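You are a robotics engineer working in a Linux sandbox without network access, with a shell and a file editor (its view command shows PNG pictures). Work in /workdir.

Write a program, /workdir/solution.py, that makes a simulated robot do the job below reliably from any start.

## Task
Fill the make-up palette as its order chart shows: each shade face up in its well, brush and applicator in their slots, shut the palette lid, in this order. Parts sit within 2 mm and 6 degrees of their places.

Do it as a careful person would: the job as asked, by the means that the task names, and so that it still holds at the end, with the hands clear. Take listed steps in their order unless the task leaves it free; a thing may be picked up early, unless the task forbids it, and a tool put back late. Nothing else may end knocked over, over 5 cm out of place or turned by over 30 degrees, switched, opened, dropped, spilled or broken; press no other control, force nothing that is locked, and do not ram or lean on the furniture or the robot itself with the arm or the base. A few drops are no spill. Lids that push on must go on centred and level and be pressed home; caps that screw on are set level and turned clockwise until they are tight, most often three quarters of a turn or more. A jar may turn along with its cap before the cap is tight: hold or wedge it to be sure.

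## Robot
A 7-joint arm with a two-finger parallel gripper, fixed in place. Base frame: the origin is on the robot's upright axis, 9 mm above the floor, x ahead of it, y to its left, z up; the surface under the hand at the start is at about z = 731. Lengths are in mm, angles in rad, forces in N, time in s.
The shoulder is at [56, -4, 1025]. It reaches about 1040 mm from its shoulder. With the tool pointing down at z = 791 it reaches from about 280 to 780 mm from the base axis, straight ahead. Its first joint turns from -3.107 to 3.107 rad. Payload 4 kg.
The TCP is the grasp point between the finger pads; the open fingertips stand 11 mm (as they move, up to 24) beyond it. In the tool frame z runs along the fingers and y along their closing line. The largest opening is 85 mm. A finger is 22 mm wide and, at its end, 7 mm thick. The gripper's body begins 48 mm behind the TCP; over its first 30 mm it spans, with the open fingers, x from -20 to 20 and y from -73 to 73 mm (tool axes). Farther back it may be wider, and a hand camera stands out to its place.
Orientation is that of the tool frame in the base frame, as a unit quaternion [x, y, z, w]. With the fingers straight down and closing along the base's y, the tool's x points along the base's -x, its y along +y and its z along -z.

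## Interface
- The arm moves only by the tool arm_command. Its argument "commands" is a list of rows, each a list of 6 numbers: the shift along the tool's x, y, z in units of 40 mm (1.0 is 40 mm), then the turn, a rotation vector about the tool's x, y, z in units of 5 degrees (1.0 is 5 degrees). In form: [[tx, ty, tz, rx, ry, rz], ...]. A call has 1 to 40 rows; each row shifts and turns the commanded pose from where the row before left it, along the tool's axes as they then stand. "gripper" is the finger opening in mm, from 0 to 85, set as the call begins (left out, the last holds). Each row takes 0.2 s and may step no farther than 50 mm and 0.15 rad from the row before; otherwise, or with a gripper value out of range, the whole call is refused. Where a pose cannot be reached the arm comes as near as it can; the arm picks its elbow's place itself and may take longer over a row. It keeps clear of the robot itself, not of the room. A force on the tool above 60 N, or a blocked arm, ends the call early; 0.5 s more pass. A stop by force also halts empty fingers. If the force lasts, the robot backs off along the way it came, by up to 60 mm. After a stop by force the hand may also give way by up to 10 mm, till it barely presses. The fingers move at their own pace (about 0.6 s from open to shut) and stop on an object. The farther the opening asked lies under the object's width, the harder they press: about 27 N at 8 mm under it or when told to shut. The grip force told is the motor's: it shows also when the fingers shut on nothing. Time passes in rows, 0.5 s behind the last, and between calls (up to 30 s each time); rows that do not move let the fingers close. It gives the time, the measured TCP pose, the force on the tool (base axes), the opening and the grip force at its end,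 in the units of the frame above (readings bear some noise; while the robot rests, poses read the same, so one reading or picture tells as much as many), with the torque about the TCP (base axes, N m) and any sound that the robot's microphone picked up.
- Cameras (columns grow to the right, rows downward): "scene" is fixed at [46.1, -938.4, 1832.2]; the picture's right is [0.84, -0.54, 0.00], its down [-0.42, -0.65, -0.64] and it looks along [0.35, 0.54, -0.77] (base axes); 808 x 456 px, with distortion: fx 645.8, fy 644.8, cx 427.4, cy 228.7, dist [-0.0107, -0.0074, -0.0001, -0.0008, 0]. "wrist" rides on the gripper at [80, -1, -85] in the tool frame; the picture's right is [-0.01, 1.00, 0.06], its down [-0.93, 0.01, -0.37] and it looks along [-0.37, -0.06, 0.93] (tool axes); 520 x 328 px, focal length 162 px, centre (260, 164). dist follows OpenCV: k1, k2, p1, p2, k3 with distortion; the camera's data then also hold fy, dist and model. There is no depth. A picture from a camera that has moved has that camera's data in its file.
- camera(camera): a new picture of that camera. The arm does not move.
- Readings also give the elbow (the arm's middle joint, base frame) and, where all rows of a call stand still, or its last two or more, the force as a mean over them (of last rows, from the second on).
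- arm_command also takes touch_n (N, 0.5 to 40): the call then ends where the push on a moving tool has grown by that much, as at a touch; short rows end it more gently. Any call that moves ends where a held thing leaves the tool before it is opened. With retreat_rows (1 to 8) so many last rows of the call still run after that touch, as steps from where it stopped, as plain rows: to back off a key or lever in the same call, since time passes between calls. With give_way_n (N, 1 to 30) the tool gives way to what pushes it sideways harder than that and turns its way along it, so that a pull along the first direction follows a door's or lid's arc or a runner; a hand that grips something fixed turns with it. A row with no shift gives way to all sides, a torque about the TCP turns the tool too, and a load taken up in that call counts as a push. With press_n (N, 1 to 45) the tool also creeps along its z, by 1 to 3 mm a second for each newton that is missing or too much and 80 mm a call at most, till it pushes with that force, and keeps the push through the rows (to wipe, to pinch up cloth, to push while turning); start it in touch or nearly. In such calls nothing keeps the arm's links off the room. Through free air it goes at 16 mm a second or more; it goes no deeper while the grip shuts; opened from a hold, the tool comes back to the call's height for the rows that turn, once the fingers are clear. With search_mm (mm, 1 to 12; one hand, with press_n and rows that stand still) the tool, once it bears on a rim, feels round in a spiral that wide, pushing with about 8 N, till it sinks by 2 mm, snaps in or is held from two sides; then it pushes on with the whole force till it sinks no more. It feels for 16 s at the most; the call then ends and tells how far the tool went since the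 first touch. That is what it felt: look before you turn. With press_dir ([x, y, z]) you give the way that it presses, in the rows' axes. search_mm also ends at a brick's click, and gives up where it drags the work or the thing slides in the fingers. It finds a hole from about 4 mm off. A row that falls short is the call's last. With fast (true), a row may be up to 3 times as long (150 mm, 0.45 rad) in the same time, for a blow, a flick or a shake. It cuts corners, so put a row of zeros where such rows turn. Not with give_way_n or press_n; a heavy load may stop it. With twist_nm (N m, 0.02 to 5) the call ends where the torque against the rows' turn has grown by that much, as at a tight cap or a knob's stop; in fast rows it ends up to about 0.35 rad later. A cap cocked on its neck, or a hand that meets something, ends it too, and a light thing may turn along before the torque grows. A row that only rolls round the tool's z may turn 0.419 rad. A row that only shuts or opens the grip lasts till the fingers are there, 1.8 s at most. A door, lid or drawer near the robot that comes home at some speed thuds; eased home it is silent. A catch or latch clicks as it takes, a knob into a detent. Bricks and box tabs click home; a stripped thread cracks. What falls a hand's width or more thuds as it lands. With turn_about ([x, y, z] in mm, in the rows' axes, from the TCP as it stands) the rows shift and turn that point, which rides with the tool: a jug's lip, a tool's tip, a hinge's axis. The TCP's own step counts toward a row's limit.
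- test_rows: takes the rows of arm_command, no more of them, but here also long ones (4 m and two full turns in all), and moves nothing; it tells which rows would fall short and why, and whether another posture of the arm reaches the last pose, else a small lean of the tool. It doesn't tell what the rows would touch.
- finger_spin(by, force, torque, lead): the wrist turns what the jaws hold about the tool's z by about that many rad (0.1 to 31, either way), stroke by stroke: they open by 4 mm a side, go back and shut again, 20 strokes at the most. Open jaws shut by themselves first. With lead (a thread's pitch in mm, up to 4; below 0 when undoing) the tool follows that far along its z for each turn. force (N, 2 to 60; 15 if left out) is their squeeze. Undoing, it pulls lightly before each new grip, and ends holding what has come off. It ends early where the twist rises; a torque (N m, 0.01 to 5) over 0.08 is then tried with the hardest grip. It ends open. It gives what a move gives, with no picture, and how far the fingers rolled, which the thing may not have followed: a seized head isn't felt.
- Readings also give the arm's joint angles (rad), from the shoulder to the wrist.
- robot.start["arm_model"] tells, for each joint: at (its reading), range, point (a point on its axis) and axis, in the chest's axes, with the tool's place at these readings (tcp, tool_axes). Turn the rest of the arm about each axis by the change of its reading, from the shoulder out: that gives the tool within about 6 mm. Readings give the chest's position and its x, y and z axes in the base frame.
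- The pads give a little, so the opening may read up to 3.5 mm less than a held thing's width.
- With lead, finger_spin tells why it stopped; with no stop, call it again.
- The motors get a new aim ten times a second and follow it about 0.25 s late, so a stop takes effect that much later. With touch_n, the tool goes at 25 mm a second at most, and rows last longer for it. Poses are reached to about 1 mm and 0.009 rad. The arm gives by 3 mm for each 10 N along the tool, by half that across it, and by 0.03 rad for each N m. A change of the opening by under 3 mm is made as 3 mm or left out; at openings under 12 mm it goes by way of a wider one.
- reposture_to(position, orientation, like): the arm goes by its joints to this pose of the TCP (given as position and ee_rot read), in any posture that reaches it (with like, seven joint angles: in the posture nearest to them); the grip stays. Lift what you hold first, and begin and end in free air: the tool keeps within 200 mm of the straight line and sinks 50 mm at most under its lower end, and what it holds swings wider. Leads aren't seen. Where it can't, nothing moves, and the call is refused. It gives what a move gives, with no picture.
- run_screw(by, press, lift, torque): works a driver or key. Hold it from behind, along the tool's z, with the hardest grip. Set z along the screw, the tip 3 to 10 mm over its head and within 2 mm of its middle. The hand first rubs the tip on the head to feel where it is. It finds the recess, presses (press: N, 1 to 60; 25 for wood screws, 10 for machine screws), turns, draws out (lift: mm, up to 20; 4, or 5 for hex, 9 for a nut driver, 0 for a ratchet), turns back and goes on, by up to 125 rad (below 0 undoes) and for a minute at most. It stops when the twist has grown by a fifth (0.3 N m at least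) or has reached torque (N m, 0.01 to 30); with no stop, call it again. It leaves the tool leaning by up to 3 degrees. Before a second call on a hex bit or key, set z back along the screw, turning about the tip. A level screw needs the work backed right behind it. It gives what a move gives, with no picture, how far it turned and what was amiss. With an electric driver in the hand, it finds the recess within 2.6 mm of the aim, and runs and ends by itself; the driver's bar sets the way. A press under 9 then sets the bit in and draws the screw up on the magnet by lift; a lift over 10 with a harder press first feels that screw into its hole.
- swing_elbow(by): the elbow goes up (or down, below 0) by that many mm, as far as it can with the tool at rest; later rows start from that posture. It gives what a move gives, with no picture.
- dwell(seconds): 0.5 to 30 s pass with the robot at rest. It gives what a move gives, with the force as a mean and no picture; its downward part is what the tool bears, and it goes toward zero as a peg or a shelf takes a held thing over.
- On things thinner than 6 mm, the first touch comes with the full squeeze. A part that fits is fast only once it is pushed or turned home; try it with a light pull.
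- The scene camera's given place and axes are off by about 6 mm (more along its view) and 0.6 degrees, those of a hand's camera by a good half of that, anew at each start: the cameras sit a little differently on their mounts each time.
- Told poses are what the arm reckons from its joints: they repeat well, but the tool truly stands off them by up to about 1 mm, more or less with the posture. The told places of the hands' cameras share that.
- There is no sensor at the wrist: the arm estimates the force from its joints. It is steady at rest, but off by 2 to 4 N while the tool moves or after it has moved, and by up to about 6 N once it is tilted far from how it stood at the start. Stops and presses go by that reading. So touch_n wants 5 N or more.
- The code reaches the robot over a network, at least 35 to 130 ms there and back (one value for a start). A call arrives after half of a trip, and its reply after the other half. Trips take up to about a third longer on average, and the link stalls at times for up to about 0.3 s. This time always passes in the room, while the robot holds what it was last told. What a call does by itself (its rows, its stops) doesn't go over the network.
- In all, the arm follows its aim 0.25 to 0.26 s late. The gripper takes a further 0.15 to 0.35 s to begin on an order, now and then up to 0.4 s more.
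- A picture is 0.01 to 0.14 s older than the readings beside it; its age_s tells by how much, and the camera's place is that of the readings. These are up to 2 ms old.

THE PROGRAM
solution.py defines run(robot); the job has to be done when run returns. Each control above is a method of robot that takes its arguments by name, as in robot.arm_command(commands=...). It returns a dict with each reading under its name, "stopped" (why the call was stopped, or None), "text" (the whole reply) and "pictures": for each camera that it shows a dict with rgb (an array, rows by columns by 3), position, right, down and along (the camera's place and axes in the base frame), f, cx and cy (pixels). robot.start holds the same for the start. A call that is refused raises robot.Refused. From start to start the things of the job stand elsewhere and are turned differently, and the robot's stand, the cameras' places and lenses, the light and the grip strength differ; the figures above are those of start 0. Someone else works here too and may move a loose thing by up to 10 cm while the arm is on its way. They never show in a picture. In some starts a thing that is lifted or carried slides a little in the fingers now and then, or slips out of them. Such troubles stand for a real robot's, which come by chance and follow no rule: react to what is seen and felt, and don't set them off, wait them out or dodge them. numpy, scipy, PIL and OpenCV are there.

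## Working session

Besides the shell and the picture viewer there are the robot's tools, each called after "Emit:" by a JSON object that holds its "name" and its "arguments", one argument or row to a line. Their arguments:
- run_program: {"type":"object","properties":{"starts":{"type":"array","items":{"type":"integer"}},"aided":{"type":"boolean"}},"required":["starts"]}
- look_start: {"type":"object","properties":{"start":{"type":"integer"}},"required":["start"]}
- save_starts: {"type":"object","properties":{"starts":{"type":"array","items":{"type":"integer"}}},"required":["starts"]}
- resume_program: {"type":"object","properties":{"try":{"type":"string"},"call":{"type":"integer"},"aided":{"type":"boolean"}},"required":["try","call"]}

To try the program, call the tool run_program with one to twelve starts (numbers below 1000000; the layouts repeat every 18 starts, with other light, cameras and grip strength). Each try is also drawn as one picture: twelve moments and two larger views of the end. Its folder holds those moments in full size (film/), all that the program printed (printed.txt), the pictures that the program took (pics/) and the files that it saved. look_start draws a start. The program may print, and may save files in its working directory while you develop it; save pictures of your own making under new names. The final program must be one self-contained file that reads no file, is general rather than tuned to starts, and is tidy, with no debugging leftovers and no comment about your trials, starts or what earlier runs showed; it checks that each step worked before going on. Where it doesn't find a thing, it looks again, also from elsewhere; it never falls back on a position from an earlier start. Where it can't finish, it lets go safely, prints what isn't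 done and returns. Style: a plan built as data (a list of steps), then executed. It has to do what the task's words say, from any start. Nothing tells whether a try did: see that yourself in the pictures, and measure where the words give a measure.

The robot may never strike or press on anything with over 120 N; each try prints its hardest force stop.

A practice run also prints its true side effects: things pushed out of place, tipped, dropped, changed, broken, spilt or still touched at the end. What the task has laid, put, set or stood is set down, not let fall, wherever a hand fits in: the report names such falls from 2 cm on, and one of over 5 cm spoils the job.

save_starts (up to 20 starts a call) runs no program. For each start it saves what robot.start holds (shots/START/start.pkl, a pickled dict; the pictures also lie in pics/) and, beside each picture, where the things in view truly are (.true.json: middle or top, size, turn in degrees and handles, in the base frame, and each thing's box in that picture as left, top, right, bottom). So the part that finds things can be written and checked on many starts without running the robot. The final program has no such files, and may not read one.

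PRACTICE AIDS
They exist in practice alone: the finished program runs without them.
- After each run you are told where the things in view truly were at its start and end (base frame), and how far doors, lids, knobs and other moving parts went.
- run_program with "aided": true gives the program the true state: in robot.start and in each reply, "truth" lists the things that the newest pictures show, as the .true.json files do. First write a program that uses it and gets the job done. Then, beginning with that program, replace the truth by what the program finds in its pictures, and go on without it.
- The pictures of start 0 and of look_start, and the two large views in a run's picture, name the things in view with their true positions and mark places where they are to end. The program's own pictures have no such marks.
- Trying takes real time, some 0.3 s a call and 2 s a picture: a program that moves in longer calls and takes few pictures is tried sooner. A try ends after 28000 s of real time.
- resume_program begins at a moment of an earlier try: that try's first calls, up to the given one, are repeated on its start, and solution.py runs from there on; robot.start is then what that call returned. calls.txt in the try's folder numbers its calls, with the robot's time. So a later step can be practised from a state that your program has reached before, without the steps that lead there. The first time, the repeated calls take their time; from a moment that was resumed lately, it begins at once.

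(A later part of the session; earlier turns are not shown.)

View /workdir/v/scenes0.png

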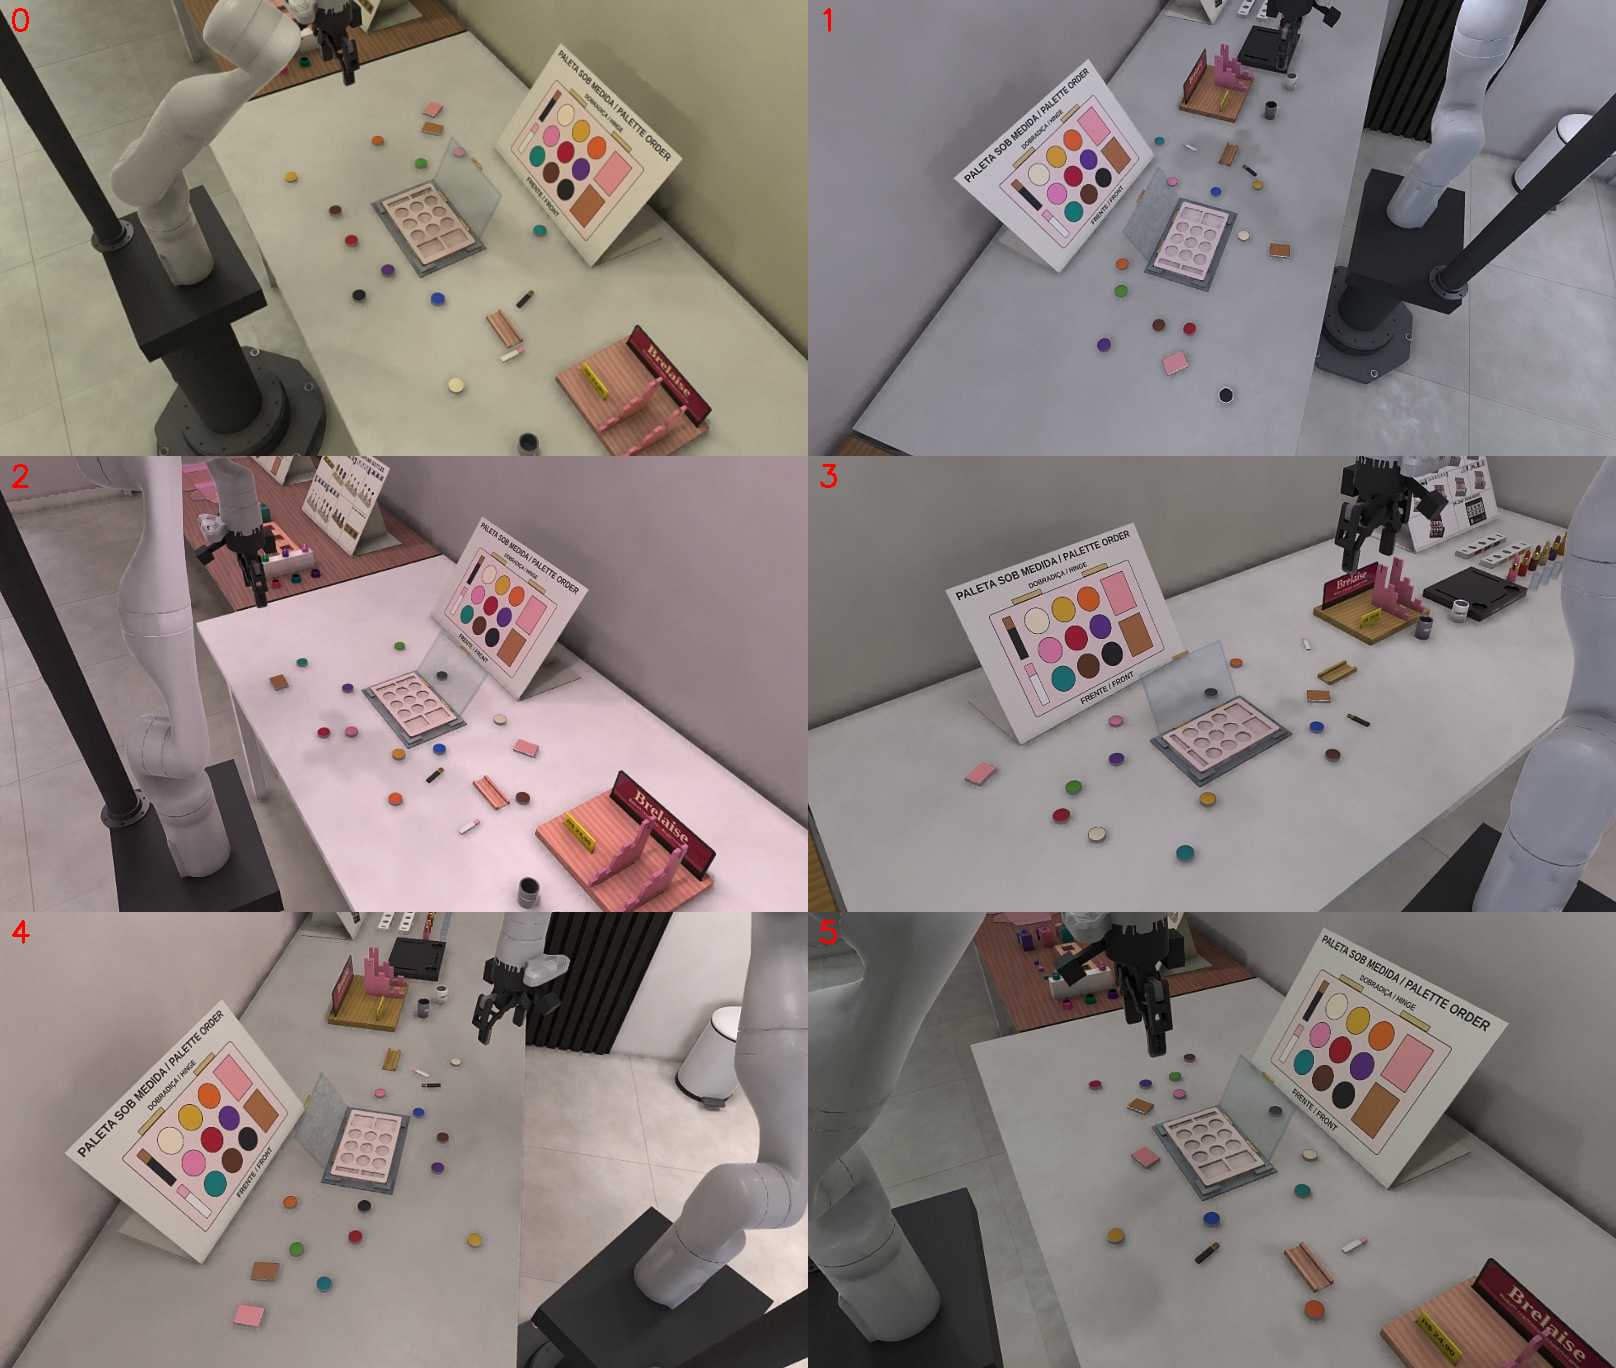

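View /workdir/v/scenes1.png

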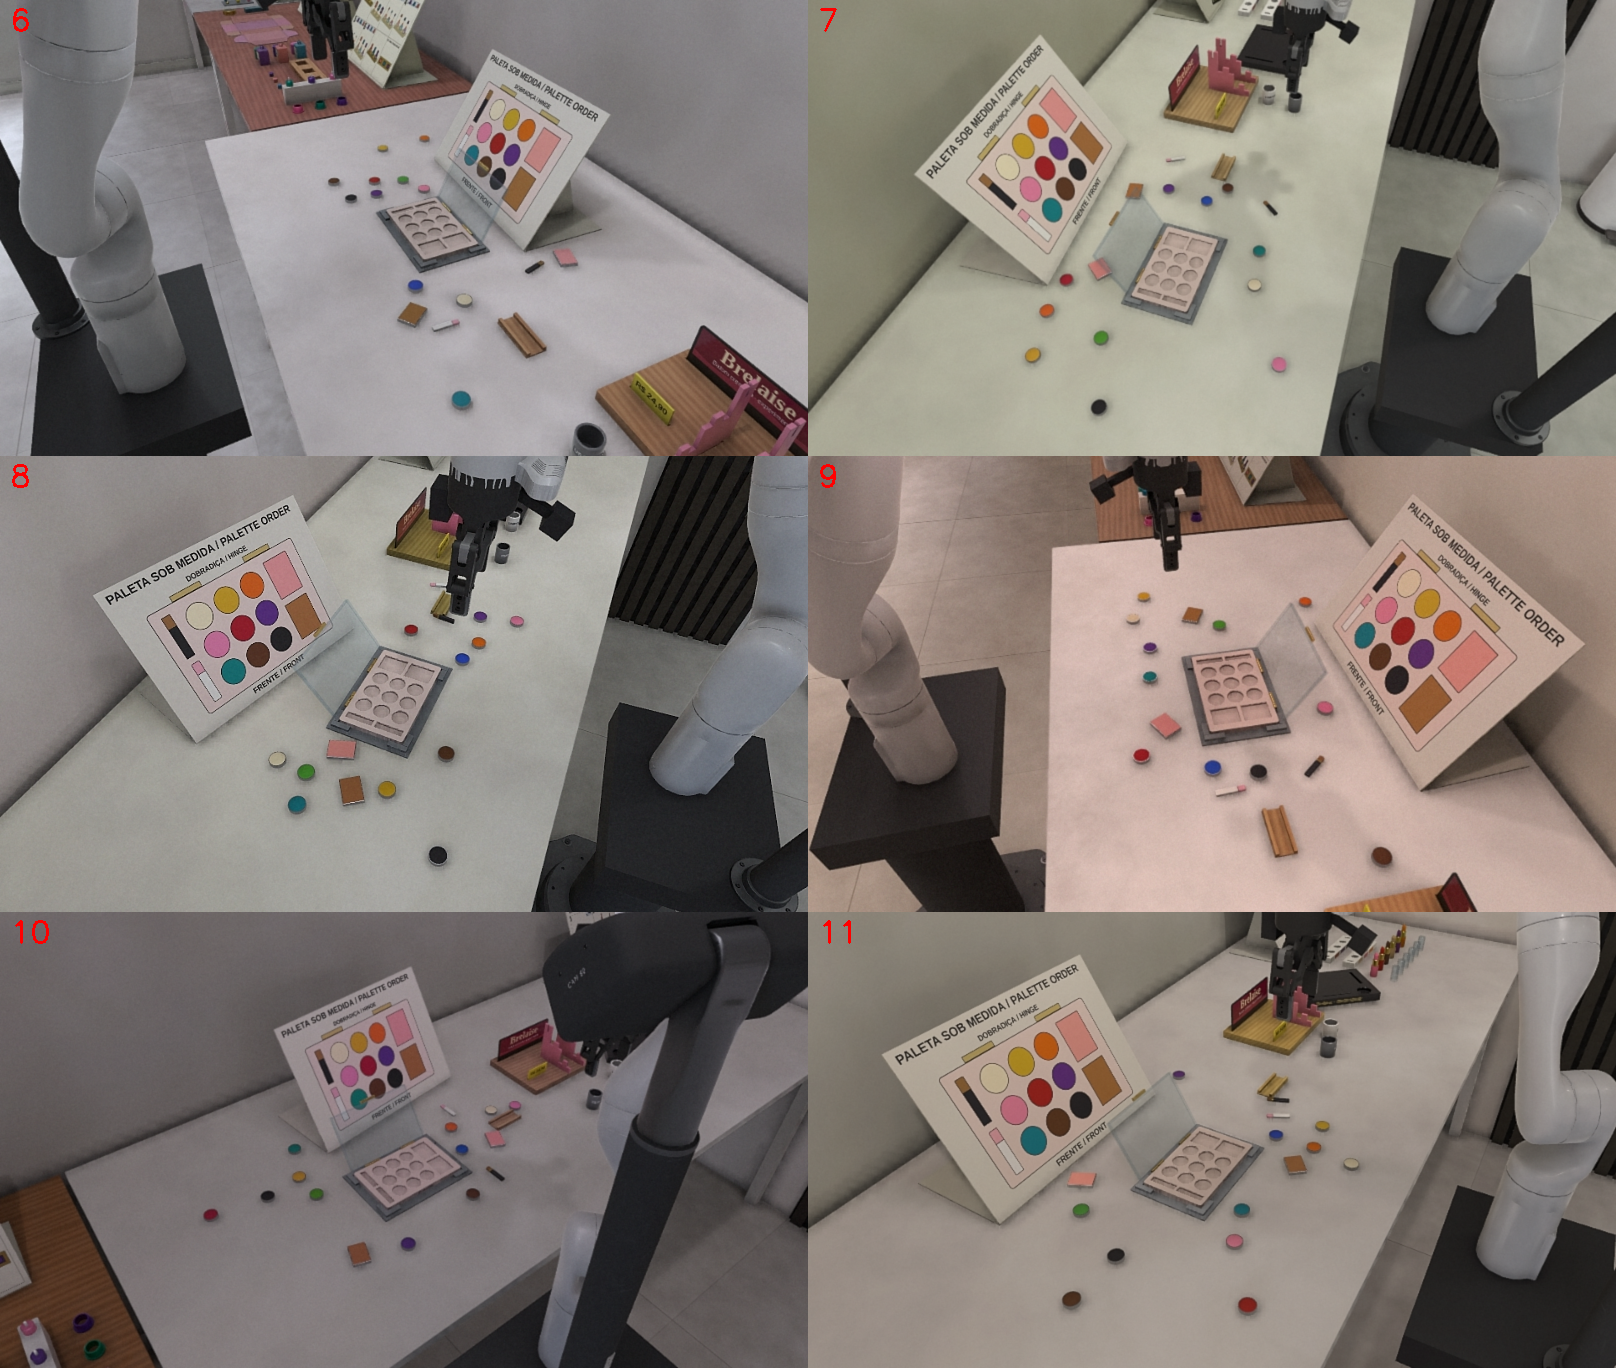

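View /workdir/v/scenes2.png

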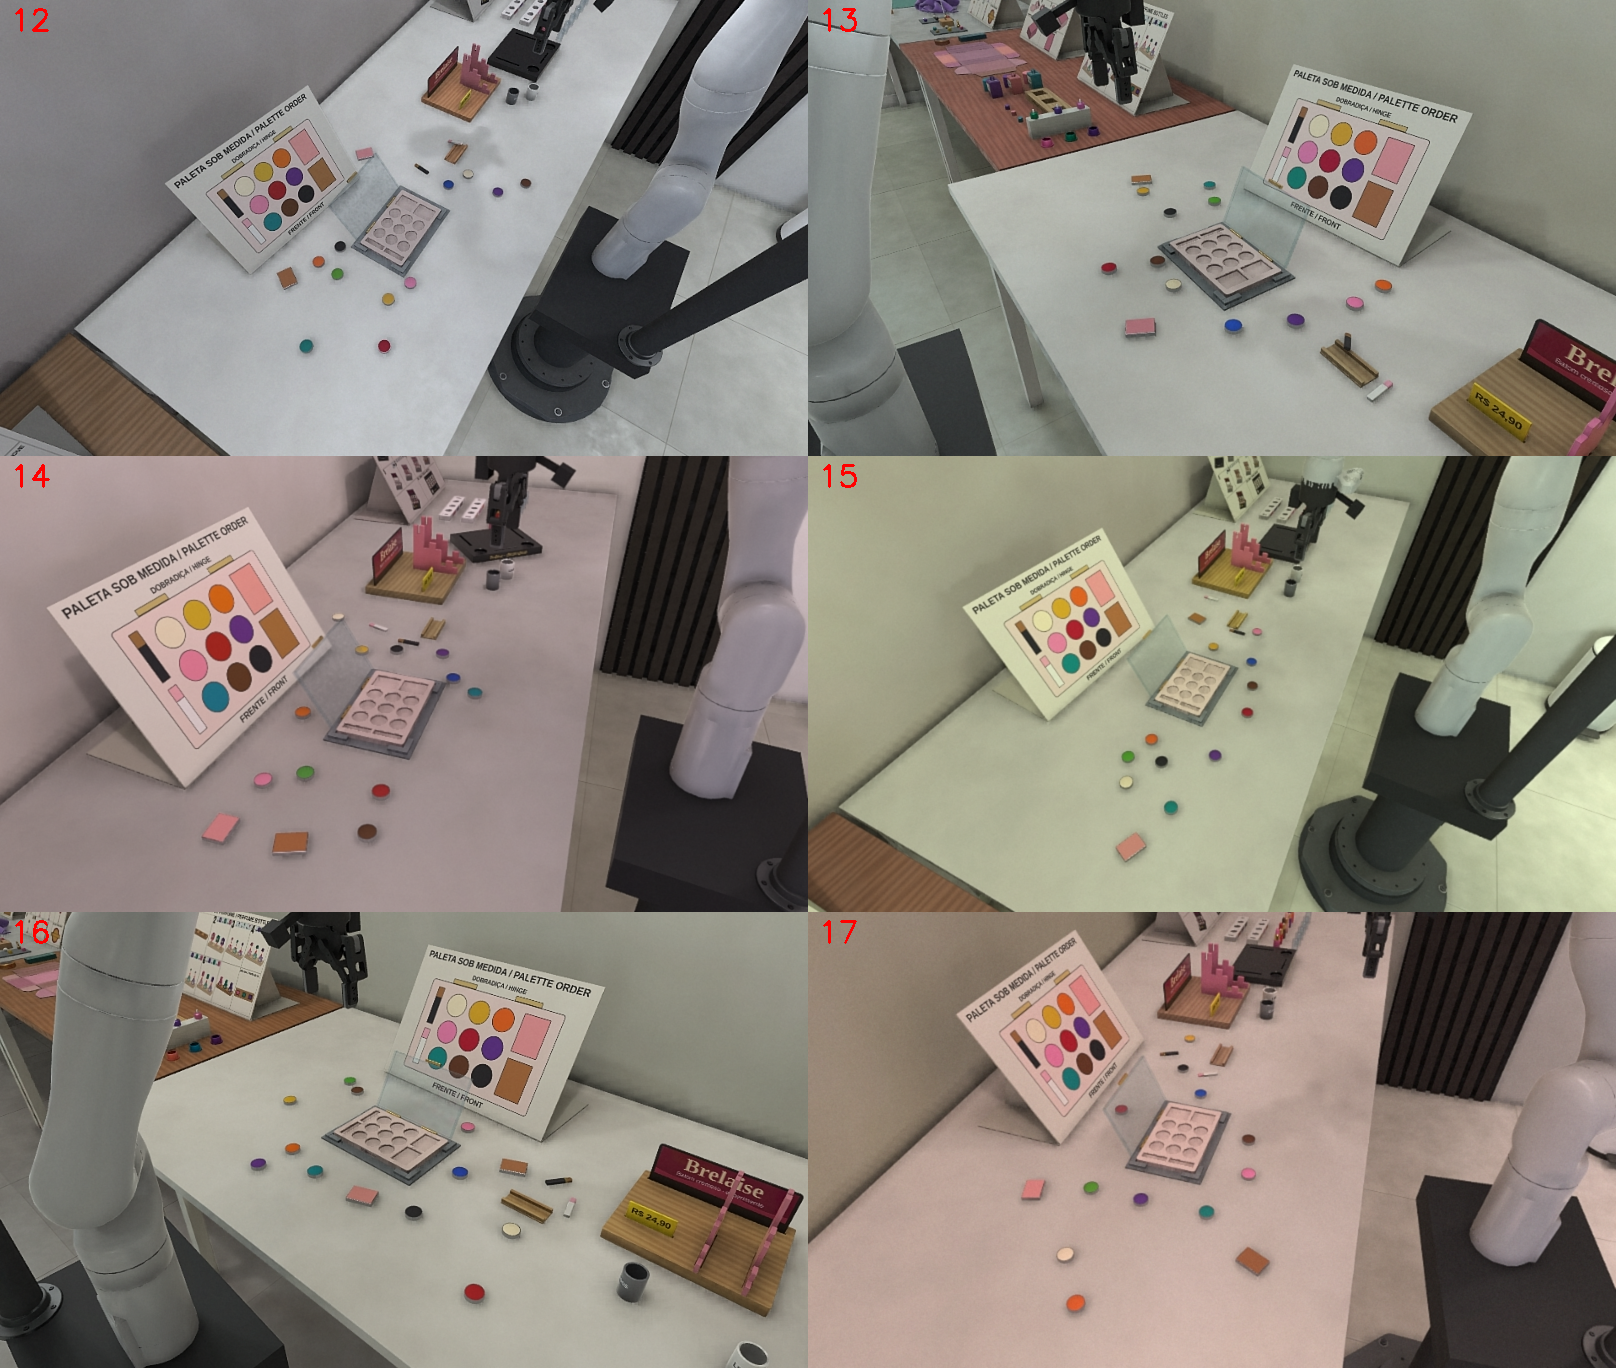

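Emit:
{"name": "save_starts", "arguments": {
  "starts": [18,19,20,21,26,30,31,1000,1001,50012,777777]
}}

```text
shots/18: start.pkl, pics/000_scene.true.json, pics/000_wrist.true.json
shots/19: start.pkl, pics/000_scene.true.json, pics/000_wrist.true.json
shots/20: start.pkl, pics/000_scene.true.json, pics/000_wrist.true.json
shots/21: start.pkl, pics/000_scene.true.json, pics/000_wrist.true.json
shots/26: start.pkl, pics/000_scene.true.json, pics/000_wrist.true.json
shots/30: start.pkl, pics/000_scene.true.json, pics/000_wrist.true.json
shots/31: start.pkl, pics/000_scene.true.json, pics/000_wrist.true.json
shots/1000: start.pkl, pics/000_scene.true.json, pics/000_wrist.true.json
shots/1001: start.pkl, pics/000_scene.true.json, pics/000_wrist.true.json
shots/50012: start.pkl, pics/000_scene.true.json, pics/000_wrist.true.json
shots/777777: start.pkl, pics/000_scene.true.json, pics/000_wrist.true.json
```

```bash
cd /workdir; python3 -c "
import json,pickle
for s in [0,18,1,19,2,20,8,26,50012,12,30,13,31,10,1000,11,1001,15,777777]:
    T={}
    for c in ('scene','wrist'):
        for t in json.load(open(f'shots/{s}/pics/000_{c}.true.json'))['things']: T[t['name']]=t
    d=pickle.load(open(f'shots/{s}/start.pkl','rb'))
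    w=d['pictures']['wrist']
    print('---',s,s%18,d['position'],d['joint angles'],(w['position']-d['position']).round(1),w['along'],w['f'],w['rgb'].shape,d['pictures']['scene']['position'], w.get('dist'))
    print([ (T[n]['centre'],T[n].get('size'),T[n].get('tilt'),T[n].get('now')) for n in ('black eyeshadow','eye brush','sponge applicator','palette lid') if n in T])
"
mkdir -p dev; cat > dev/base.py <<'EOF'
import numpy as np, cv2, pickle
from scipy.spatial.transform import Rotation as Rot

DOWN = np.diag([-1.0, 1.0, -1.0])
def rz(a): return Rot.from_rotvec([0,0,a]).as_matrix()
def ry(a): return Rot.from_rotvec([0,a,0]).as_matrix()
def rx(a): return Rot.from_rotvec([a,0,0]).as_matrix()

class Arm:
    def __init__(s, robot):
        s.r = robot; s.log=[]; s.take(robot.start); s.cp, s.cR = s.p.copy(), s.R.copy()
    def take(s, d):
        s.last = d; s.p = np.array(d['position'], float); s.R = Rot.from_quat(d['ee_rot']).as_matrix()
        s.w = d['width']; s.F = np.array(d['ft_force'])
        s.log.append(d)
        return d
    def rows(s, poses, step=45., turn=0.14):
        p, R = s.cp, s.cR; out = []
        for q, Q in poses:
            q = np.asarray(q, float)
            rv = Rot.from_matrix(R.T @ Q).as_rotvec()
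            n = max(1, int(np.ceil(max(np.linalg.norm(q - p) / step, np.linalg.norm(rv) / turn))))
            dR = Rot.from_rotvec(rv / n).as_matrix(); d = (q - p) / n
            for i in range(n):
                out.append([*(R.T @ d / 40), *(np.degrees(rv / n) / 5)]); R = R @ dR
            p, R = q, Q
        return [[float(v) for v in r] for r in out], p, R
    def go(s, p, R=None, step=45., still=0, **kw):
        rows, p, R = s.rows([(p, s.cR if R is None else R)], step)
        rows += [[0.]*6]*still
        for i in range(0, len(rows), 40):
            d = s.take(s.r.arm_command(commands=rows[i:i+40], **kw))
        s.cp, s.cR = p, R
        print('go', p.round(1), 'err', (s.p-p).round(2), np.degrees(Rot.from_matrix(R.T@s.R).as_rotvec()).round(2), 'F', s.F, 'w', s.w, d['grasp_force'], 't', d['clock'], d['stopped'], list(d.get('pictures',{})), d['joint angles'])
        if d['stopped']: s.cp, s.cR = s.p.copy(), s.R.copy()
        return d
    def cam(s, c='wrist'):
        return s.take(s.r.camera(camera=c))
    def save(s):
        pickle.dump(s.log, open('log.pkl','wb'))
EOF
cat dev/base.py - > solution.py <<'EOF'

def run(robot):
    a = Arm(robot)
    print(robot.start.get('truth'))
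    d=a.go([520,-163,900]); print(d['text']); d=a.cam(); print(d['text']); print(d.keys())
    a.go([540,-163,830]); a.cam()
    a.go([540,-163,790]); a.cam()
    a.go([540,-163,790],gripper=30, still=5); a.cam()
    a.go([540,-163,790],gripper=0, still=5); a.cam()
    a.go([500,-163,900],gripper=85)
    a.go([505,-480,800]); a.cam()
    a.go([505,-521,760]); a.cam()
    a.go([505,-521,800]);
    a.go([604,-434,800]); a.go([604,-434,760]); a.cam()
    a.go([500,-163,950])
    a.go([700,120,950]);a.go([722,99,780]); a.cam()
    a.go([700,120,950]);
    a.go([650,-163,980],ry(-0.5)@DOWN); a.cam()
    a.cam('scene')
    print(robot.test_rows(commands=[[0,0,10,0,0,0]]))
    a.save()
EOF
```

```text
--- 0 0 [458.7, 31.7, 1067.3] [-0.77, 0.724, -1.642, 1.513, 0.724, 1.662, 2.327] [-81.    0.6  83.9] [ 0.3704 -0.0614 -0.9269] 162.5 (328, 520, 3) [  46.1 -938.4 1832.2] None
[([323.0, -249.0, 736.0], [30.0, 30.0, 8.0], 0, None), ([604.0, -434.0, 734.0], [11.0, 51.0, 6.0], 0, None), ([505.0, -521.0, 734.0], [11.0, 51.0, 6.0], 180, None), ([637.0, -169.0, 807.0], None, None, 111.2)]
--- 18 0 [440.1, -132.7, 1078.9] [-0.016, 0.223, 0.419, 1.513, -0.093, 1.426, -2.702] [-80.4   3.2  80.3] [ 0.4172  0.0615 -0.9068] 183.4 (328, 520, 3) [ 431.2  510.  1540.4] None
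[([323.0, -249.0, 736.0], [30.0, 30.0, 8.0], 0, None), ([604.0, -434.0, 734.0], [11.0, 51.0, 6.0], 0, None), ([506.0, -514.0, 737.0], [11.0, 51.0, 6.0], 90, None), ([637.0, -169.0, 807.0], None, None, 111.3)]
--- 1 1 [447.7, -103.7, 1054.3] [0.106, 0.236, 0.475, 1.583, -0.11, 1.351, -2.759] [-81.2   4.7  82.3] [ 0.4145  0.0523 -0.9086] 173.5 (328, 520, 3) [ 317.7  763.  1630.7] None
[([355.0, 581.0, 748.0], [29.0, 29.0, 8.0], 0, None), ([483.0, -3.0, 747.0], [10.0, 50.0, 6.0], 0, None), ([673.0, -29.0, 747.0], [10.0, 50.0, 6.0], 0, None), ([644.0, 266.0, 818.0], None, None, 112.3)]
--- 19 1 [419.5, 113.9, 1016.9] [-0.387, 0.314, -0.902, 1.712, 0.257, 1.239, 2.566] [-78.7   2.6  82.8] [ 0.3862 -0.0474 -0.9212] 176.1 (328, 520, 3) [  46.6 1283.  1542. ] None
[([355.0, 581.0, 748.0], [29.0, 29.0, 8.0], 0, None), ([483.0, -3.0, 747.0], [10.0, 50.0, 6.0], 0, None), ([673.0, -29.0, 747.0], [10.0, 50.0, 6.0], 0, None), ([644.0, 266.0, 818.0], None, None, 112.3)]
--- 2 2 [294.6, 353.0, 1047.0] [0.958, 0.284, -0.03, 1.517, 0.009, 1.34, 2.152] [-84.4   3.1  81.5] [ 0.4279 -0.0307 -0.9033] 192.5 (328, 520, 3) [ 106.7 -759.3 1696.2] None
[([696.0, 267.0, 748.0], [29.0, 29.0, 8.0], 0, None), ([529.0, -16.0, 747.0], [10.0, 49.0, 6.0], 0, None), ([528.0, -159.0, 747.0], [10.0, 49.0, 6.0], 0, None), ([685.0, 205.0, 808.0], None, None, 125.0)]
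--- 20 2 [434.7, 148.3, 1111.8] [-0.091, 0.271, -0.635, 1.386, 0.161, 1.538, 2.611] [-82.4   0.   80.1] [ 0.3698 -0.053  -0.9276] 177.7 (328, 520, 3) [ -23.4  671.1 1470.9] None
[([696.0, 267.0, 748.0], [29.0, 29.0, 8.0], 0, None), ([529.0, -16.0, 747.0], [10.0, 49.0, 6.0], 0, None), ([528.0, -159.0, 747.0], [10.0, 49.0, 6.0], 0, None), ([685.0, 205.0, 808.0], None, None, 125.0)]
--- 8 8 [447.7, 106.7, 1117.2] [-0.466, 0.382, -1.105, 1.368, 0.34, 1.592, 2.541] [-83.7   4.3  80.8] [ 0.3552  0.0624 -0.9328] 197.0 (328, 520, 3) [ 368.6  619.5 1498.4] None
[([405.0, 288.0, 744.0], [30.0, 30.0, 9.0], 0, None), ([549.0, -248.0, 745.0], [11.0, 51.0, 6.0], 90, None), ([588.0, -364.0, 743.0], [11.0, 51.0, 6.0], 0, None), ([690.0, -1.0, 807.0], None, None, 125.0)]
--- 26 8 [402.1, -316.9, 1030.4] [-0.682, 0.387, 0.103, 1.424, -0.042, 1.33, -2.356] [-85.9  -1.9  83.8] [ 0.4912  0.0367 -0.8703] 178.0 (328, 520, 3) [ 544.3  604.2 1538.4] None
[([405.0, 288.0, 744.0], [30.0, 30.0, 9.0], 0, None), ([548.0, -248.0, 745.0], [11.0, 51.0, 6.0], 90, None), ([588.0, -364.0, 743.0], [11.0, 51.0, 6.0], 0, None), ([690.0, -1.0, 807.0], None, None, 125.0)]
--- 50012 8 [337.5, -312.5, 1091.7] [-0.826, 0.251, 0.031, 1.419, -0.009, 1.471, -2.285] [-75.8   5.8  79.2] [ 0.4192 -0.0254 -0.9075] 197.4 (328, 520, 3) [ 550.3  638.3 1500.2] None
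[([405.0, 288.0, 744.0], [30.0, 30.0, 9.0], 0, None), ([548.0, -248.0, 745.0], [11.0, 51.0, 6.0], 90, None), ([588.0, -364.0, 743.0], [11.0, 51.0, 6.0], 0, None), ([690.0, -1.0, 807.0], None, None, 125.0)]
--- 12 12 [420.0, -193.4, 1098.9] [-0.037, 0.244, 0.609, 1.443, -0.14, 1.496, -2.499] [-84.8   2.5  82. ] [ 0.4367  0.0285 -0.8992] 162.3 (328, 520, 3) [ 227.8  652.9 1641.2] None
[([642.0, 331.0, 739.0], [29.0, 29.0, 8.0], 0, None), ([606.0, 1.0, 738.0], [10.0, 50.0, 6.0], 0, None), ([574.0, -133.0, 747.0], [10.0, 50.0, 6.0], 23, None), ([651.0, 201.0, 800.0], None, None, 125.0)]
--- 30 12 [479.1, 256.7, 1012.3] [0.318, 0.492, -0.374, 1.358, 0.178, 1.325, 2.447] [-79.5   6.9  79.9] [ 0.3588  0.0666 -0.9311] 181.6 (328, 520, 3) [  10.  1018.3 1717.5] None
[([642.0, 331.0, 739.0], [29.0, 29.0, 8.0], 0, None), ([606.0, 2.0, 738.0], [10.0, 50.0, 6.0], 0, None), ([574.0, -132.0, 747.0], [10.0, 50.0, 6.0], 23, None), ([651.0, 201.0, 800.0], None, None, 125.0)]
--- 13 13 [456.1, 236.9, 1064.4] [0.271, 0.398, -0.414, 1.335, 0.157, 1.44, 2.468] [-78.8  -1.7  84.6] [ 0.5077  0.0409 -0.8606] 178.9 (328, 520, 3) [ 185.7 -531.5 1331. ] None
[([599.0, 368.0, 737.0], [28.0, 28.0, 8.0], 0, None), ([656.0, -107.0, 743.0], [10.0, 47.0, 6.0], 21, None), ([636.0, -196.0, 736.0], [10.0, 47.0, 6.0], 0, None), ([697.0, 173.0, 803.0], None, None, 112.2)]
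--- 31 13 [398.6, 229.1, 1090.9] [0.255, 0.264, -0.454, 1.436, 0.117, 1.47, 2.435] [-77.5   3.   78.8] [ 0.4867  0.0548 -0.8718] 178.9 (328, 520, 3) [ 266.1 -374.8 1560.5] None
[([599.0, 368.0, 737.0], [28.0, 28.0, 8.0], 0, None), ([656.0, -107.0, 743.0], [10.0, 47.0, 6.0], 21, None), ([636.0, -196.0, 736.0], [10.0, 47.0, 6.0], 0, None), ([697.0, 173.0, 803.0], None, None, 112.2)]
--- 10 10 [321.1, -329.1, 1063.8] [-0.867, 0.265, 0.049, 1.491, -0.014, 1.386, -2.227] [-80.7  -2.   79.7] [ 0.4001 -0.0102 -0.9164] 160.0 (328, 520, 3) [-234.9  577.1 1741.5] None
[([689.0, 238.0, 748.0], [30.0, 30.0, 9.0], 0, None), ([448.0, -201.0, 747.0], [11.0, 52.0, 6.0], 0, None), ([684.0, -262.0, 747.0], [11.0, 52.0, 6.0], 0, None), ([675.0, -43.0, 811.0], None, None, 125.0)]
--- 1000 10 [245.8, -387.7, 1011.2] [-1.094, 0.323, 0.044, 1.581, -0.014, 1.239, -2.0] [-82.4   3.9  83.9] [ 0.3654 -0.0661 -0.9285] 161.0 (328, 520, 3) [ -47.5  482.2 1434.4] None
[([689.0, 238.0, 748.0], [30.0, 30.0, 9.0], 0, None), ([448.0, -201.0, 747.0], [11.0, 52.0, 6.0], 0, None), ([684.0, -261.0, 747.0], [11.0, 52.0, 6.0], 0, None), ([675.0, -43.0, 811.0], None, None, 125.0)]
--- 11 11 [434.9, 13.9, 1093.2] [2.15, -0.616, 1.419, 1.573, 0.611, 1.656, 2.436] [-76.2   6.2  79. ] [ 0.3674 -0.0601 -0.9281] 182.3 (328, 520, 3) [ 143.6  780.6 1482. ] None
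[([591.0, 290.0, 746.0], [27.0, 27.0, 8.0], 0, None), ([547.0, -215.0, 745.0], [10.0, 47.0, 6.0], 0, None), ([524.0, -164.0, 745.0], [10.0, 47.0, 6.0], 0, None), ([678.0, 45.0, 808.0], None, None, 118.4)]
--- 1001 11 [360.5, 285.5, 1016.5] [0.675, 0.286, -0.108, 1.618, 0.031, 1.237, 2.353] [-76.9  -2.9  83.7] [ 0.377  -0.0404 -0.9254] 187.9 (328, 520, 3) [ 112.5 -370.4 1666. ] None
[([591.0, 290.0, 746.0], [27.0, 27.0, 8.0], 0, None), ([547.0, -215.0, 745.0], [10.0, 47.0, 6.0], 0, None), ([524.0, -164.0, 745.0], [10.0, 47.0, 6.0], 0, None), ([678.0, 45.0, 808.0], None, None, 118.4)]
--- 15 15 [453.7, -75.2, 1047.3] [0.222, 0.241, 0.532, 1.606, -0.126, 1.33, -2.815] [-80.9   2.   80.9] [ 0.4806  0.0117 -0.8769] 164.5 (328, 520, 3) [ 245.   850.4 1525.7] None
[([563.0, 401.0, 737.0], [28.0, 28.0, 8.0], 0, None), ([605.0, -91.0, 736.0], [10.0, 48.0, 6.0], 0, None), ([747.0, -208.0, 736.0], [10.0, 48.0, 6.0], 0, None), ([711.0, 164.0, 801.0], None, None, 118.4)]
--- 777777 15 [330.3, 347.6, 1071.7] [0.937, 0.311, 0.042, 1.401, -0.012, 1.429, 2.243] [-79.7   3.3  81.2] [ 0.4061 -0.0344 -0.9132] 176.3 (328, 520, 3) [ 273.7 -366.8 1609.7] None
[([563.0, 401.0, 737.0], [28.0, 28.0, 8.0], 0, None), ([605.0, -91.0, 736.0], [10.0, 48.0, 6.0], 0, None), ([747.0, -208.0, 736.0], [10.0, 48.0, 6.0], 0, None), ([711.0, 164.0, 801.0], None, None, 118.4)]
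```

Emit:
{"name": "run_program", "arguments": {
  "starts": [0],
  "aided": true
}}

```text
start 0: the program crashed; ended at 3 s after 2 calls; force stops 0; side effects: none; picture: runs/004_start0/film.png
truly, at the start (base frame, mm): cream eyeshadow middle [379.0, -517.0, 736.0], turned 161.0 degrees; gold eyeshadow middle [348.0, 133.0, 736.0], turned -135.0 degrees; orange eyeshadow middle [582.0, 133.0, 736.0], turned -139.0 degrees; pink eyeshadow middle [730.0, -10.0, 736.0], turned 176.0 degrees; red eyeshadow middle [377.0, -113.0, 736.0], turned 16.0 degrees; purple eyeshadow middle [404.0, -225.0, 736.0], turned -78.0 degrees; teal eyeshadow middle [740.0, -310.0, 736.0], turned -3.0 degrees; brown eyeshadow middle [387.0, -18.0, 736.0], turned 45.0 degrees; black eyeshadow middle [323.0, -249.0, 736.0], turned -61.0 degrees; pink blusher middle [762.0, 161.0, 736.0], turned 119.0 degrees; brown bronzer middle [722.0, 99.0, 736.0], turned 39.0 degrees; eye brush middle [604.0, -434.0, 734.0], turned -75.0 degrees; sponge applicator middle [505.0, -521.0, 734.0], turned 87.0 degrees; palette lid middle [637.0, -169.0, 807.0], turned to 111.2 degrees (shut 0.0, open 125.0); green eyeshadow middle [631.0, 8.0, 736.0], turned -74.0 degrees; palette case middle [541.0, -163.0, 741.0], turned -94.0 degrees
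truly, at the end (base frame, mm): cream eyeshadow middle [379.0, -517.0, 736.0], turned 161.0 degrees; orange eyeshadow middle [582.0, 133.0, 736.0], turned -139.0 degrees; pink eyeshadow middle [730.0, -10.0, 736.0], turned 176.0 degrees; red eyeshadow middle [377.0, -113.0, 736.0], turned 16.0 degrees; purple eyeshadow middle [404.0, -225.0, 736.0], turned -78.0 degrees; teal eyeshadow middle [740.0, -310.0, 736.0], turned -3.0 degrees; brown eyeshadow middle [387.0, -18.0, 736.0], turned 45.0 degrees; black eyeshadow middle [323.0, -249.0, 736.0], turned -61.0 degrees; pink blusher middle [762.0, 161.0, 736.0], turned 119.0 degrees; brown bronzer middle [722.0, 99.0, 736.0], turned 39.0 degrees; eye brush middle [604.0, -434.0, 734.0], turned -75.0 degrees; sponge applicator middle [505.0, -521.0, 734.0], turned 87.0 degrees; palette lid middle [637.0, -169.0, 807.0], turned to 111.2 degrees (shut 0.0, open 125.0); palette case middle [541.0, -163.0, 741.0], turned -94.0 degrees; blue eyeshadow middle [453.0, -340.0, 736.0], turned -86.0 degrees; green eyeshadow middle [631.0, 8.0, 736.0], turned -74.0 degrees
truly, parts that move: palette lid turns from 0 (shut) to 125 (open) degrees: 111.2 at the start, 111.2 to 111.2 on the way, 111.2 at the end
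ntre': [323.0, -249.0, 736.0], 'size': [30.0, 30.0, 8.0], 'yaw': -61.0, 'tilt': 0, 'foot_top_z': [731.0, 740.0]}, {'name': 'pink blusher', 'centre': [762.0, 161.0, 736.0], 'size': [36.0, 49.0, 8.0], 'yaw': 119.0, 'tilt': 0, 'foot_top_z': [731.0, 740.0]}, {'name': 'brown bronzer', 'centre': [722.0, 99.0, 736.0], 'size': [36.0, 49.0, 8.0], 'yaw': 39.0, 'tilt': 0, 'foot_top_z': [731.0, 740.0]}, {'name': 'eye brush', 'centre': [604.0, -434.0, 734.0], 'size': [11.0, 51.0, 6.0], 'yaw': -75.0, 'tilt': 0, 'foot_top_z': [731.0, 738.0]}, {'name': 'sponge applicator', 'centre': [505.0, -521.0, 734.0], 'size': [11.0, 51.0, 6.0], 'yaw': 87.0, 'tilt': 180, 'foot_top_z': [731.0, 738.0]}, {'name': 'palette lid', 'centre': [637.0, -169.0, 807.0], 'handles': [[660.0, -170.0, 868.0]], 'moves': 'turns', 'axis': [0.06, 1.0, 0.0], 'pivot': [606.0, -167.0, 747.0], 'now': 111.2, 'shut_open': [0.0, 125.0]}, {'name': 'green eyeshadow', 'centre': [631.0, 8.0, 736.0], 'size': [30.0, 30.0, 8.0], 'yaw': -74.0, 'tilt': 0, 'foot_top_z': [731.0, 740.0]}, {'name': 'palette case', 'centre': [541.0, -163.0, 741.0], 'size': [201.0, 127.0, 12.0], 'yaw': -94.0, 'tilt': 0, 'foot_top_z': [736.0, 747.0]}]
go [ 520. -163.  900.] err [-0.2  0.7  0.1] [0. 0. 0.] F [0.1 1.4 1.1] w 85.1 0.0 t 2.5 None [] [-1.007, 1.07, -1.459, 1.557, 1.065, 1.48, 2.644]
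clock: 2.5
position: [519.8, -162.3, 900.1]
ee_rot: [0.0, 1.0, 0.0, 0.0]
ft_force: [0.1, 1.4, 1.1]
moment: [-0.22, -0.03, 0.06]
width: 85.1
grasp_force: 0.0
joint angles: [-1.007, 1.07, -1.459, 1.557, 1.065, 1.48, 2.644]
elbow: [245.8, -314.9, 1233.0]
joints allow a turn about the tool's z of: [6.283, -0.524]
chest position: [-0.0, -0.1, 1024.8]
chest axes: [[1.0, 0.0, 0.0], [0.0, 1.0, 0.0], [0.0, 0.0, 1.0]]
Traceback (most recent call last):
  File "solution.py", line 45, in run
    d=a.go([520,-163,900]); print(d['text']); d=a.cam(); print(d['text']); print(d.keys())
                                                ~~~~~^^
  File "solution.py", line 38, in cam
    return s.take(s.r.camera(camera=c))
           ~~~~~~^^^^^^^^^^^^^^^^^^^^^^
  File "solution.py", line 13, in take
    s.last = d; s.p = np.array(d['position'], float); s.R = Rot.from_quat(d['ee_rot']).as_matrix()
                               ~^^^^^^^^^^^^
KeyError: 'position'
```

```bash
cd /workdir; python3 - <<'EOF'
for f in ('dev/base.py','solution.py'):
    s=open(f).read()
    s=s.replace("        return s.take(s.r.camera(camera=c))","        d=s.r.camera(camera=c); d['pose']=(s.p.copy(),s.R.copy(),s.w); s.log.append(d); return d")
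    s=s.replace("    print(robot.start.get('truth'))\n","")
    open(f,'w').write(s)
EOF
```

```text
(no output)
```

Emit:
{"name": "run_program", "arguments": {
  "starts": [0],
  "aided": true
}}

```text
start 0: the program ran to its end; ended at 33 s after 28 calls; force stops 0; side effects: none; picture: runs/005_start0/film.png
truly, at the start (base frame, mm): cream eyeshadow middle [379.0, -517.0, 736.0], turned 161.0 degrees; gold eyeshadow middle [348.0, 133.0, 736.0], turned -135.0 degrees; orange eyeshadow middle [582.0, 133.0, 736.0], turned -139.0 degrees; pink eyeshadow middle [730.0, -10.0, 736.0], turned 176.0 degrees; red eyeshadow middle [377.0, -113.0, 736.0], turned 16.0 degrees; purple eyeshadow middle [404.0, -225.0, 736.0], turned -78.0 degrees; teal eyeshadow middle [740.0, -310.0, 736.0], turned -3.0 degrees; brown eyeshadow middle [387.0, -18.0, 736.0], turned 45.0 degrees; black eyeshadow middle [323.0, -249.0, 736.0], turned -61.0 degrees; pink blusher middle [762.0, 161.0, 736.0], turned 119.0 degrees; brown bronzer middle [722.0, 99.0, 736.0], turned 39.0 degrees; eye brush middle [604.0, -434.0, 734.0], turned -75.0 degrees; sponge applicator middle [505.0, -521.0, 734.0], turned 87.0 degrees; palette lid middle [637.0, -169.0, 807.0], turned to 111.2 degrees (shut 0.0, open 125.0); green eyeshadow middle [631.0, 8.0, 736.0], turned -74.0 degrees; palette case middle [541.0, -163.0, 741.0], turned -94.0 degrees
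truly, at the end (base frame, mm): cream eyeshadow middle [379.0, -517.0, 736.0], turned 161.0 degrees; gold eyeshadow middle [348.0, 133.0, 736.0], turned -135.0 degrees; orange eyeshadow middle [582.0, 133.0, 736.0], turned -139.0 degrees; pink eyeshadow middle [730.0, -10.0, 736.0], turned 176.0 degrees; red eyeshadow middle [377.0, -113.0, 736.0], turned 16.0 degrees; purple eyeshadow middle [404.0, -225.0, 736.0], turned -78.0 degrees; teal eyeshadow middle [740.0, -310.0, 736.0], turned -3.0 degrees; brown eyeshadow middle [387.0, -18.0, 736.0], turned 45.0 degrees; black eyeshadow middle [323.0, -249.0, 736.0], turned -61.0 degrees; pink blusher middle [762.0, 161.0, 736.0], turned 119.0 degrees; brown bronzer middle [722.0, 99.0, 736.0], turned 39.0 degrees; eye brush middle [604.0, -434.0, 734.0], turned -75.0 degrees; sponge applicator middle [505.0, -521.0, 734.0], turned 87.0 degrees; palette lid middle [637.0, -169.0, 807.0], turned to 111.2 degrees (shut 0.0, open 125.0); green eyeshadow middle [631.0, 8.0, 736.0], turned -74.0 degrees; palette case middle [541.0, -163.0, 741.0], turned -94.0 degrees
truly, parts that move: palette lid turns from 0 (shut) to 125 (open) degrees: 111.2 at the start, 111.2 to 111.2 on the way, 111.2 at the end
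.607, 1.438, 1.445, 2.241]
{'stopped': None, 'text': 'every row is in reach', 'every row is in reach': '', 'truth': [{'name': 'cream eyeshadow', 'centre': [379.0, -517.0, 736.0], 'size': [30.0, 30.0, 8.0], 'yaw': 161.0, 'tilt': 0, 'foot_top_z': [731.0, 740.0]}, {'name': 'gold eyeshadow', 'centre': [348.0, 133.0, 736.0], 'size': [30.0, 30.0, 8.0], 'yaw': -135.0, 'tilt': 0, 'foot_top_z': [731.0, 740.0]}, {'name': 'orange eyeshadow', 'centre': [582.0, 133.0, 736.0], 'size': [30.0, 30.0, 8.0], 'yaw': -139.0, 'tilt': 0, 'foot_top_z': [731.0, 740.0]}, {'name': 'pink eyeshadow', 'centre': [730.0, -10.0, 736.0], 'size': [30.0, 30.0, 8.0], 'yaw': 176.0, 'tilt': 0, 'foot_top_z': [731.0, 740.0]}, {'name': 'red eyeshadow', 'centre': [377.0, -113.0, 736.0], 'size': [30.0, 30.0, 8.0], 'yaw': 16.0, 'tilt': 0, 'foot_top_z': [731.0, 740.0]}, {'name': 'purple eyeshadow', 'centre': [404.0, -225.0, 736.0], 'size': [30.0, 30.0, 8.0], 'yaw': -78.0, 'tilt': 0, 'foot_top_z': [731.0, 740.0]}, {'name': 'teal eyeshadow', 'centre': [740.0, -310.0, 736.0], 'size': [30.0, 30.0, 8.0], 'yaw': -3.0, 'tilt': 0, 'foot_top_z': [731.0, 740.0]}, {'name': 'brown eyeshadow', 'centre': [387.0, -18.0, 736.0], 'size': [30.0, 30.0, 8.0], 'yaw': 45.0, 'tilt': 0, 'foot_top_z': [731.0, 740.0]}, {'name': 'black eyeshadow', 'centre': [323.0, -249.0, 736.0], 'size': [30.0, 30.0, 8.0], 'yaw': -61.0, 'tilt': 0, 'foot_top_z': [731.0, 740.0]}, {'name': 'pink blusher', 'centre': [762.0, 161.0, 736.0], 'size': [36.0, 49.0, 8.0], 'yaw': 119.0, 'tilt': 0, 'foot_top_z': [731.0, 740.0]}, {'name': 'brown bronzer', 'centre': [722.0, 99.0, 736.0], 'size': [36.0, 49.0, 8.0], 'yaw': 39.0, 'tilt': 0, 'foot_top_z': [731.0, 740.0]}, {'name': 'eye brush', 'centre': [604.0, -434.0, 734.0], 'size': [11.0, 51.0, 6.0], 'yaw': -75.0, 'tilt': 0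, 'foot_top_z': [731.0, 738.0]}, {'name': 'sponge applicator', 'centre': [505.0, -521.0, 734.0], 'size': [11.0, 51.0, 6.0], 'yaw': 87.0, 'tilt': 180, 'foot_top_z': [731.0, 738.0]}, {'name': 'palette lid', 'centre': [637.0, -169.0, 807.0], 'handles': [[660.0, -170.0, 868.0]], 'moves': 'turns', 'axis': [0.06, 1.0, 0.0], 'pivot': [606.0, -167.0, 747.0], 'now': 111.2, 'shut_open': [0.0, 125.0]}, {'name': 'green eyeshadow', 'centre': [631.0, 8.0, 736.0], 'size': [30.0, 30.0, 8.0], 'yaw': -74.0, 'tilt': 0, 'foot_top_z': [731.0, 740.0]}, {'name': 'palette case', 'centre': [541.0, -163.0, 741.0], 'size': [201.0, 127.0, 12.0], 'yaw': -94.0, 'tilt': 0, 'foot_top_z': [736.0, 747.0]}], 'pictures': {}}
```

```bash
cd /workdir/runs/005_start0; ls . pics; cut -c1-250 printed.txt; head -5 calls.txt | cut -c1-200; python3 -c "
import cv2,glob,numpy as np
fs=sorted(glob.glob('pics/*wrist.png'))[1:]
ims=[cv2.resize(cv2.imread(f),None,fx=1.7,fy=1.7,interpolation=cv2.INTER_CUBIC) for f in fs]
print(fs)
cv2.imwrite('/workdir/v/a.png',np.vstack([np.hstack(ims[i:i+2]) for i in (0,2)]))
cv2.imwrite('/workdir/v/b.png',np.vstack([np.hstack(ims[i:i+2]) for i in range(len(ims)-6,len(ims),2)]))
"
```

```text
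.:
calls.txt
film
film.png
log.pkl
pics
printed.txt
solution.py

pics:
000_scene.json
000_scene.png
000_wrist.json
000_wrist.png
002_wrist.json
002_wrist.png
004_wrist.json
004_wrist.png
007_wrist.json
007_wrist.png
009_wrist.json
009_wrist.png
012_wrist.json
012_wrist.png
015_wrist.json
015_wrist.png
018_wrist.json
018_wrist.png
022_wrist.json
022_wrist.png
028_wrist.json
028_wrist.png
031_wrist.json
031_wrist.png
032_scene.json
032_scene.png
go [ 520. -163.  900.] err [-0.2  0.7  0.1] [0. 0. 0.] F [0.1 1.4 1.1] w 85.1 0.0 t 2.5 None [] [-1.007, 1.07, -1.459, 1.557, 1.065, 1.48, 2.644]
clock: 2.5
position: [519.8, -162.3, 900.1]
ee_rot: [0.0, 1.0, 0.0, 0.0]
ft_force: [0.1, 1.4, 1.1]
moment: [-0.22, -0.03, 0.06]
width: 85.1
grasp_force: 0.0
joint angles: [-1.007, 1.07, -1.459, 1.557, 1.065, 1.48, 2.644]
elbow: [245.8, -314.9, 1233.0]
joints allow a turn about the tool's z of: [6.283, -0.524]
chest position: [-0.0, -0.1, 1024.8]
chest axes: [[1.0, 0.0, 0.0], [0.0, 1.0, 0.0], [0.0, 0.0, 1.0]]
taken
dict_keys(['stopped', 'text', 'taken', 'truth', 'pictures', 'pose'])
go [ 540. -163.  830.] err [-0.5 -0.2  0. ] [0. 0. 0.] F [-1.2  0.5  1.1] w 85.1 0.0 t 4.3 None [] [-0.96, 1.182, -1.374, 1.566, 1.173, 1.391, 2.611]
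go [ 540. -163.  790.] err [-0.2  0.7  0.4] [-0.11  0.11 -0.11] F [1.2 0.5 2.3] w 85.1 0.2 t 5.1 None [] [-0.949, 1.232, -1.318, 1.592, 1.225, 1.326, 2.587]
go [ 540. -163.  790.] err [-0.5  0.3 -0.3] [0.   0.11 0.  ] F [1.5 0.8 2. ] w 30.0 0.0 t 8.0 None [] [-0.951, 1.232, -1.318, 1.595, 1.227, 1.325, 2.585]
go [ 540. -163.  790.] err [-0.5  0.3 -0.3] [0.   0.11 0.  ] F [1.5 0.9 2.1] w 0.0 21.7 t 10.2 None [] [-0.951, 1.232, -1.318, 1.595, 1.227, 1.325, 2.585]
go [ 500. -163.  900.] err [-0.7  0.3 -0.2] [-0.11 -0.11  0.  ] F [ 0.5  0.9 -0.2] w 84.8 0.1 t 12.2 None [] [-1.056, 1.056, -1.48, 1.628, 1.059, 1.463, 2.621]
go [ 505. -480.  800.] err [ -1.9 109.6  34.1] [ 0.    0.11 -0.11] F [-0.3  0.3  1.7] w 84.8 0.0 t 14.9 None [] [-1.192, 1.51, -1.822, 1.267, 1.587, 1.833, 3.063]
go [ 505. -521.  760.] err [ -3.  148.2  72. ] [0.   0.11 0.46] F [-0.9  0.5  0.3] w 84.8 0.0 t 15.7 None [] [-1.201, 1.499, -1.798, 1.267, 1.569, 1.812, 3.06]
go [ 505. -521.  800.] err [ -3.7 147.7  51.6] [0.   0.11 0.8 ] F [ 0.3 -0.6  0.9] w 84.8 0.0 t 16.5 None [] [-1.192, 1.484, -1.84, 1.248, 1.573, 1.855, 3.06]
go [ 604. -434.  800.] err [ -4.2 144.5  51.4] [0.   0.11 0.92] F [-0.4  1.6  3. ] w 84.8 0.1 t 18.5 None [] [-0.935, 1.396, -1.663, 1.079, 1.459, 1.735, 2.965]
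go [ 604. -434.  760.] err [ -3.7 146.4  50.9] [0.   0.11 0.92] F [ 0.1 -1.5  1. ] w 84.8 0.1 t 20.0 None [] [-0.944, 1.464, -1.655, 1.122, 1.51, 1.695, 2.941]
go [ 500. -163.  950.] err [  0.7 147.1  52.7] [0.11 0.11 0.92] F [-0.9  0.8  1.1] w 84.8 0.1 t 23.0 None [] [-0.768, 1.007, -1.745, 1.536, 1.004, 1.74, 2.258]
go [700. 120. 950.] err [ -8.8 126.6  52.3] [-0.34 -0.11  0.92] F [-0.3 -0.4  0.9] w 84.8 0.1 t 26.6 None [] [0.367, 1.182, -1.323, 0.037, 1.304, 1.946, 2.721]
go [722.  99. 780.] err [ -8.9 126.8  52. ] [-0.46 -0.11  0.92] F [-1.2 -0.1  0.3] w 84.8 0.1 t 28.4 None [] [0.087, 1.391, -1.47, 0.6, 1.381, 1.658, 2.44]
go [700. 120. 950.] err [ -8.4 126.1  53.2] [-0.46 -0.11  0.92] F [-0.8  0.5  1.7] w 84.8 0.2 t 30.0 None [] [0.368, 1.183, -1.358, 0.03, 1.339, 1.948, 2.724]
go [ 650. -163.  980.] err [-13.6 127.3  51.2] [ 0.37 -0.43  0.97] F [-1.4  1.   3.6] w 84.8 0.0 t 32.9 None [] [-0.826, 1.059, -1.813, 1.607, 1.438, 1.445, 2.241]
{'stopped': None, 'text': 'every row is in reach', 'every row is in reach': '', 'truth': [{'name': 'cream eyeshadow', 'centre': [379.0, -517.0, 736.0], 'size': [30.0, 30.0, 8.0], 'yaw': 161.0, 'tilt': 0, 'foot_top_z': [731.0, 740.0]}, {'name': 'gold 
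1 2.5 s arm_command
2 2.6 s camera
3 4.3 s arm_command
4 4.4 s camera
5 5.1 s arm_command
['pics/002_wrist.png', 'pics/004_wrist.png', 'pics/007_wrist.png', 'pics/009_wrist.png', 'pics/012_wrist.png', 'pics/015_wrist.png', 'pics/018_wrist.png', 'pics/022_wrist.png', 'pics/028_wrist.png', 'pics/031_wrist.png']
```

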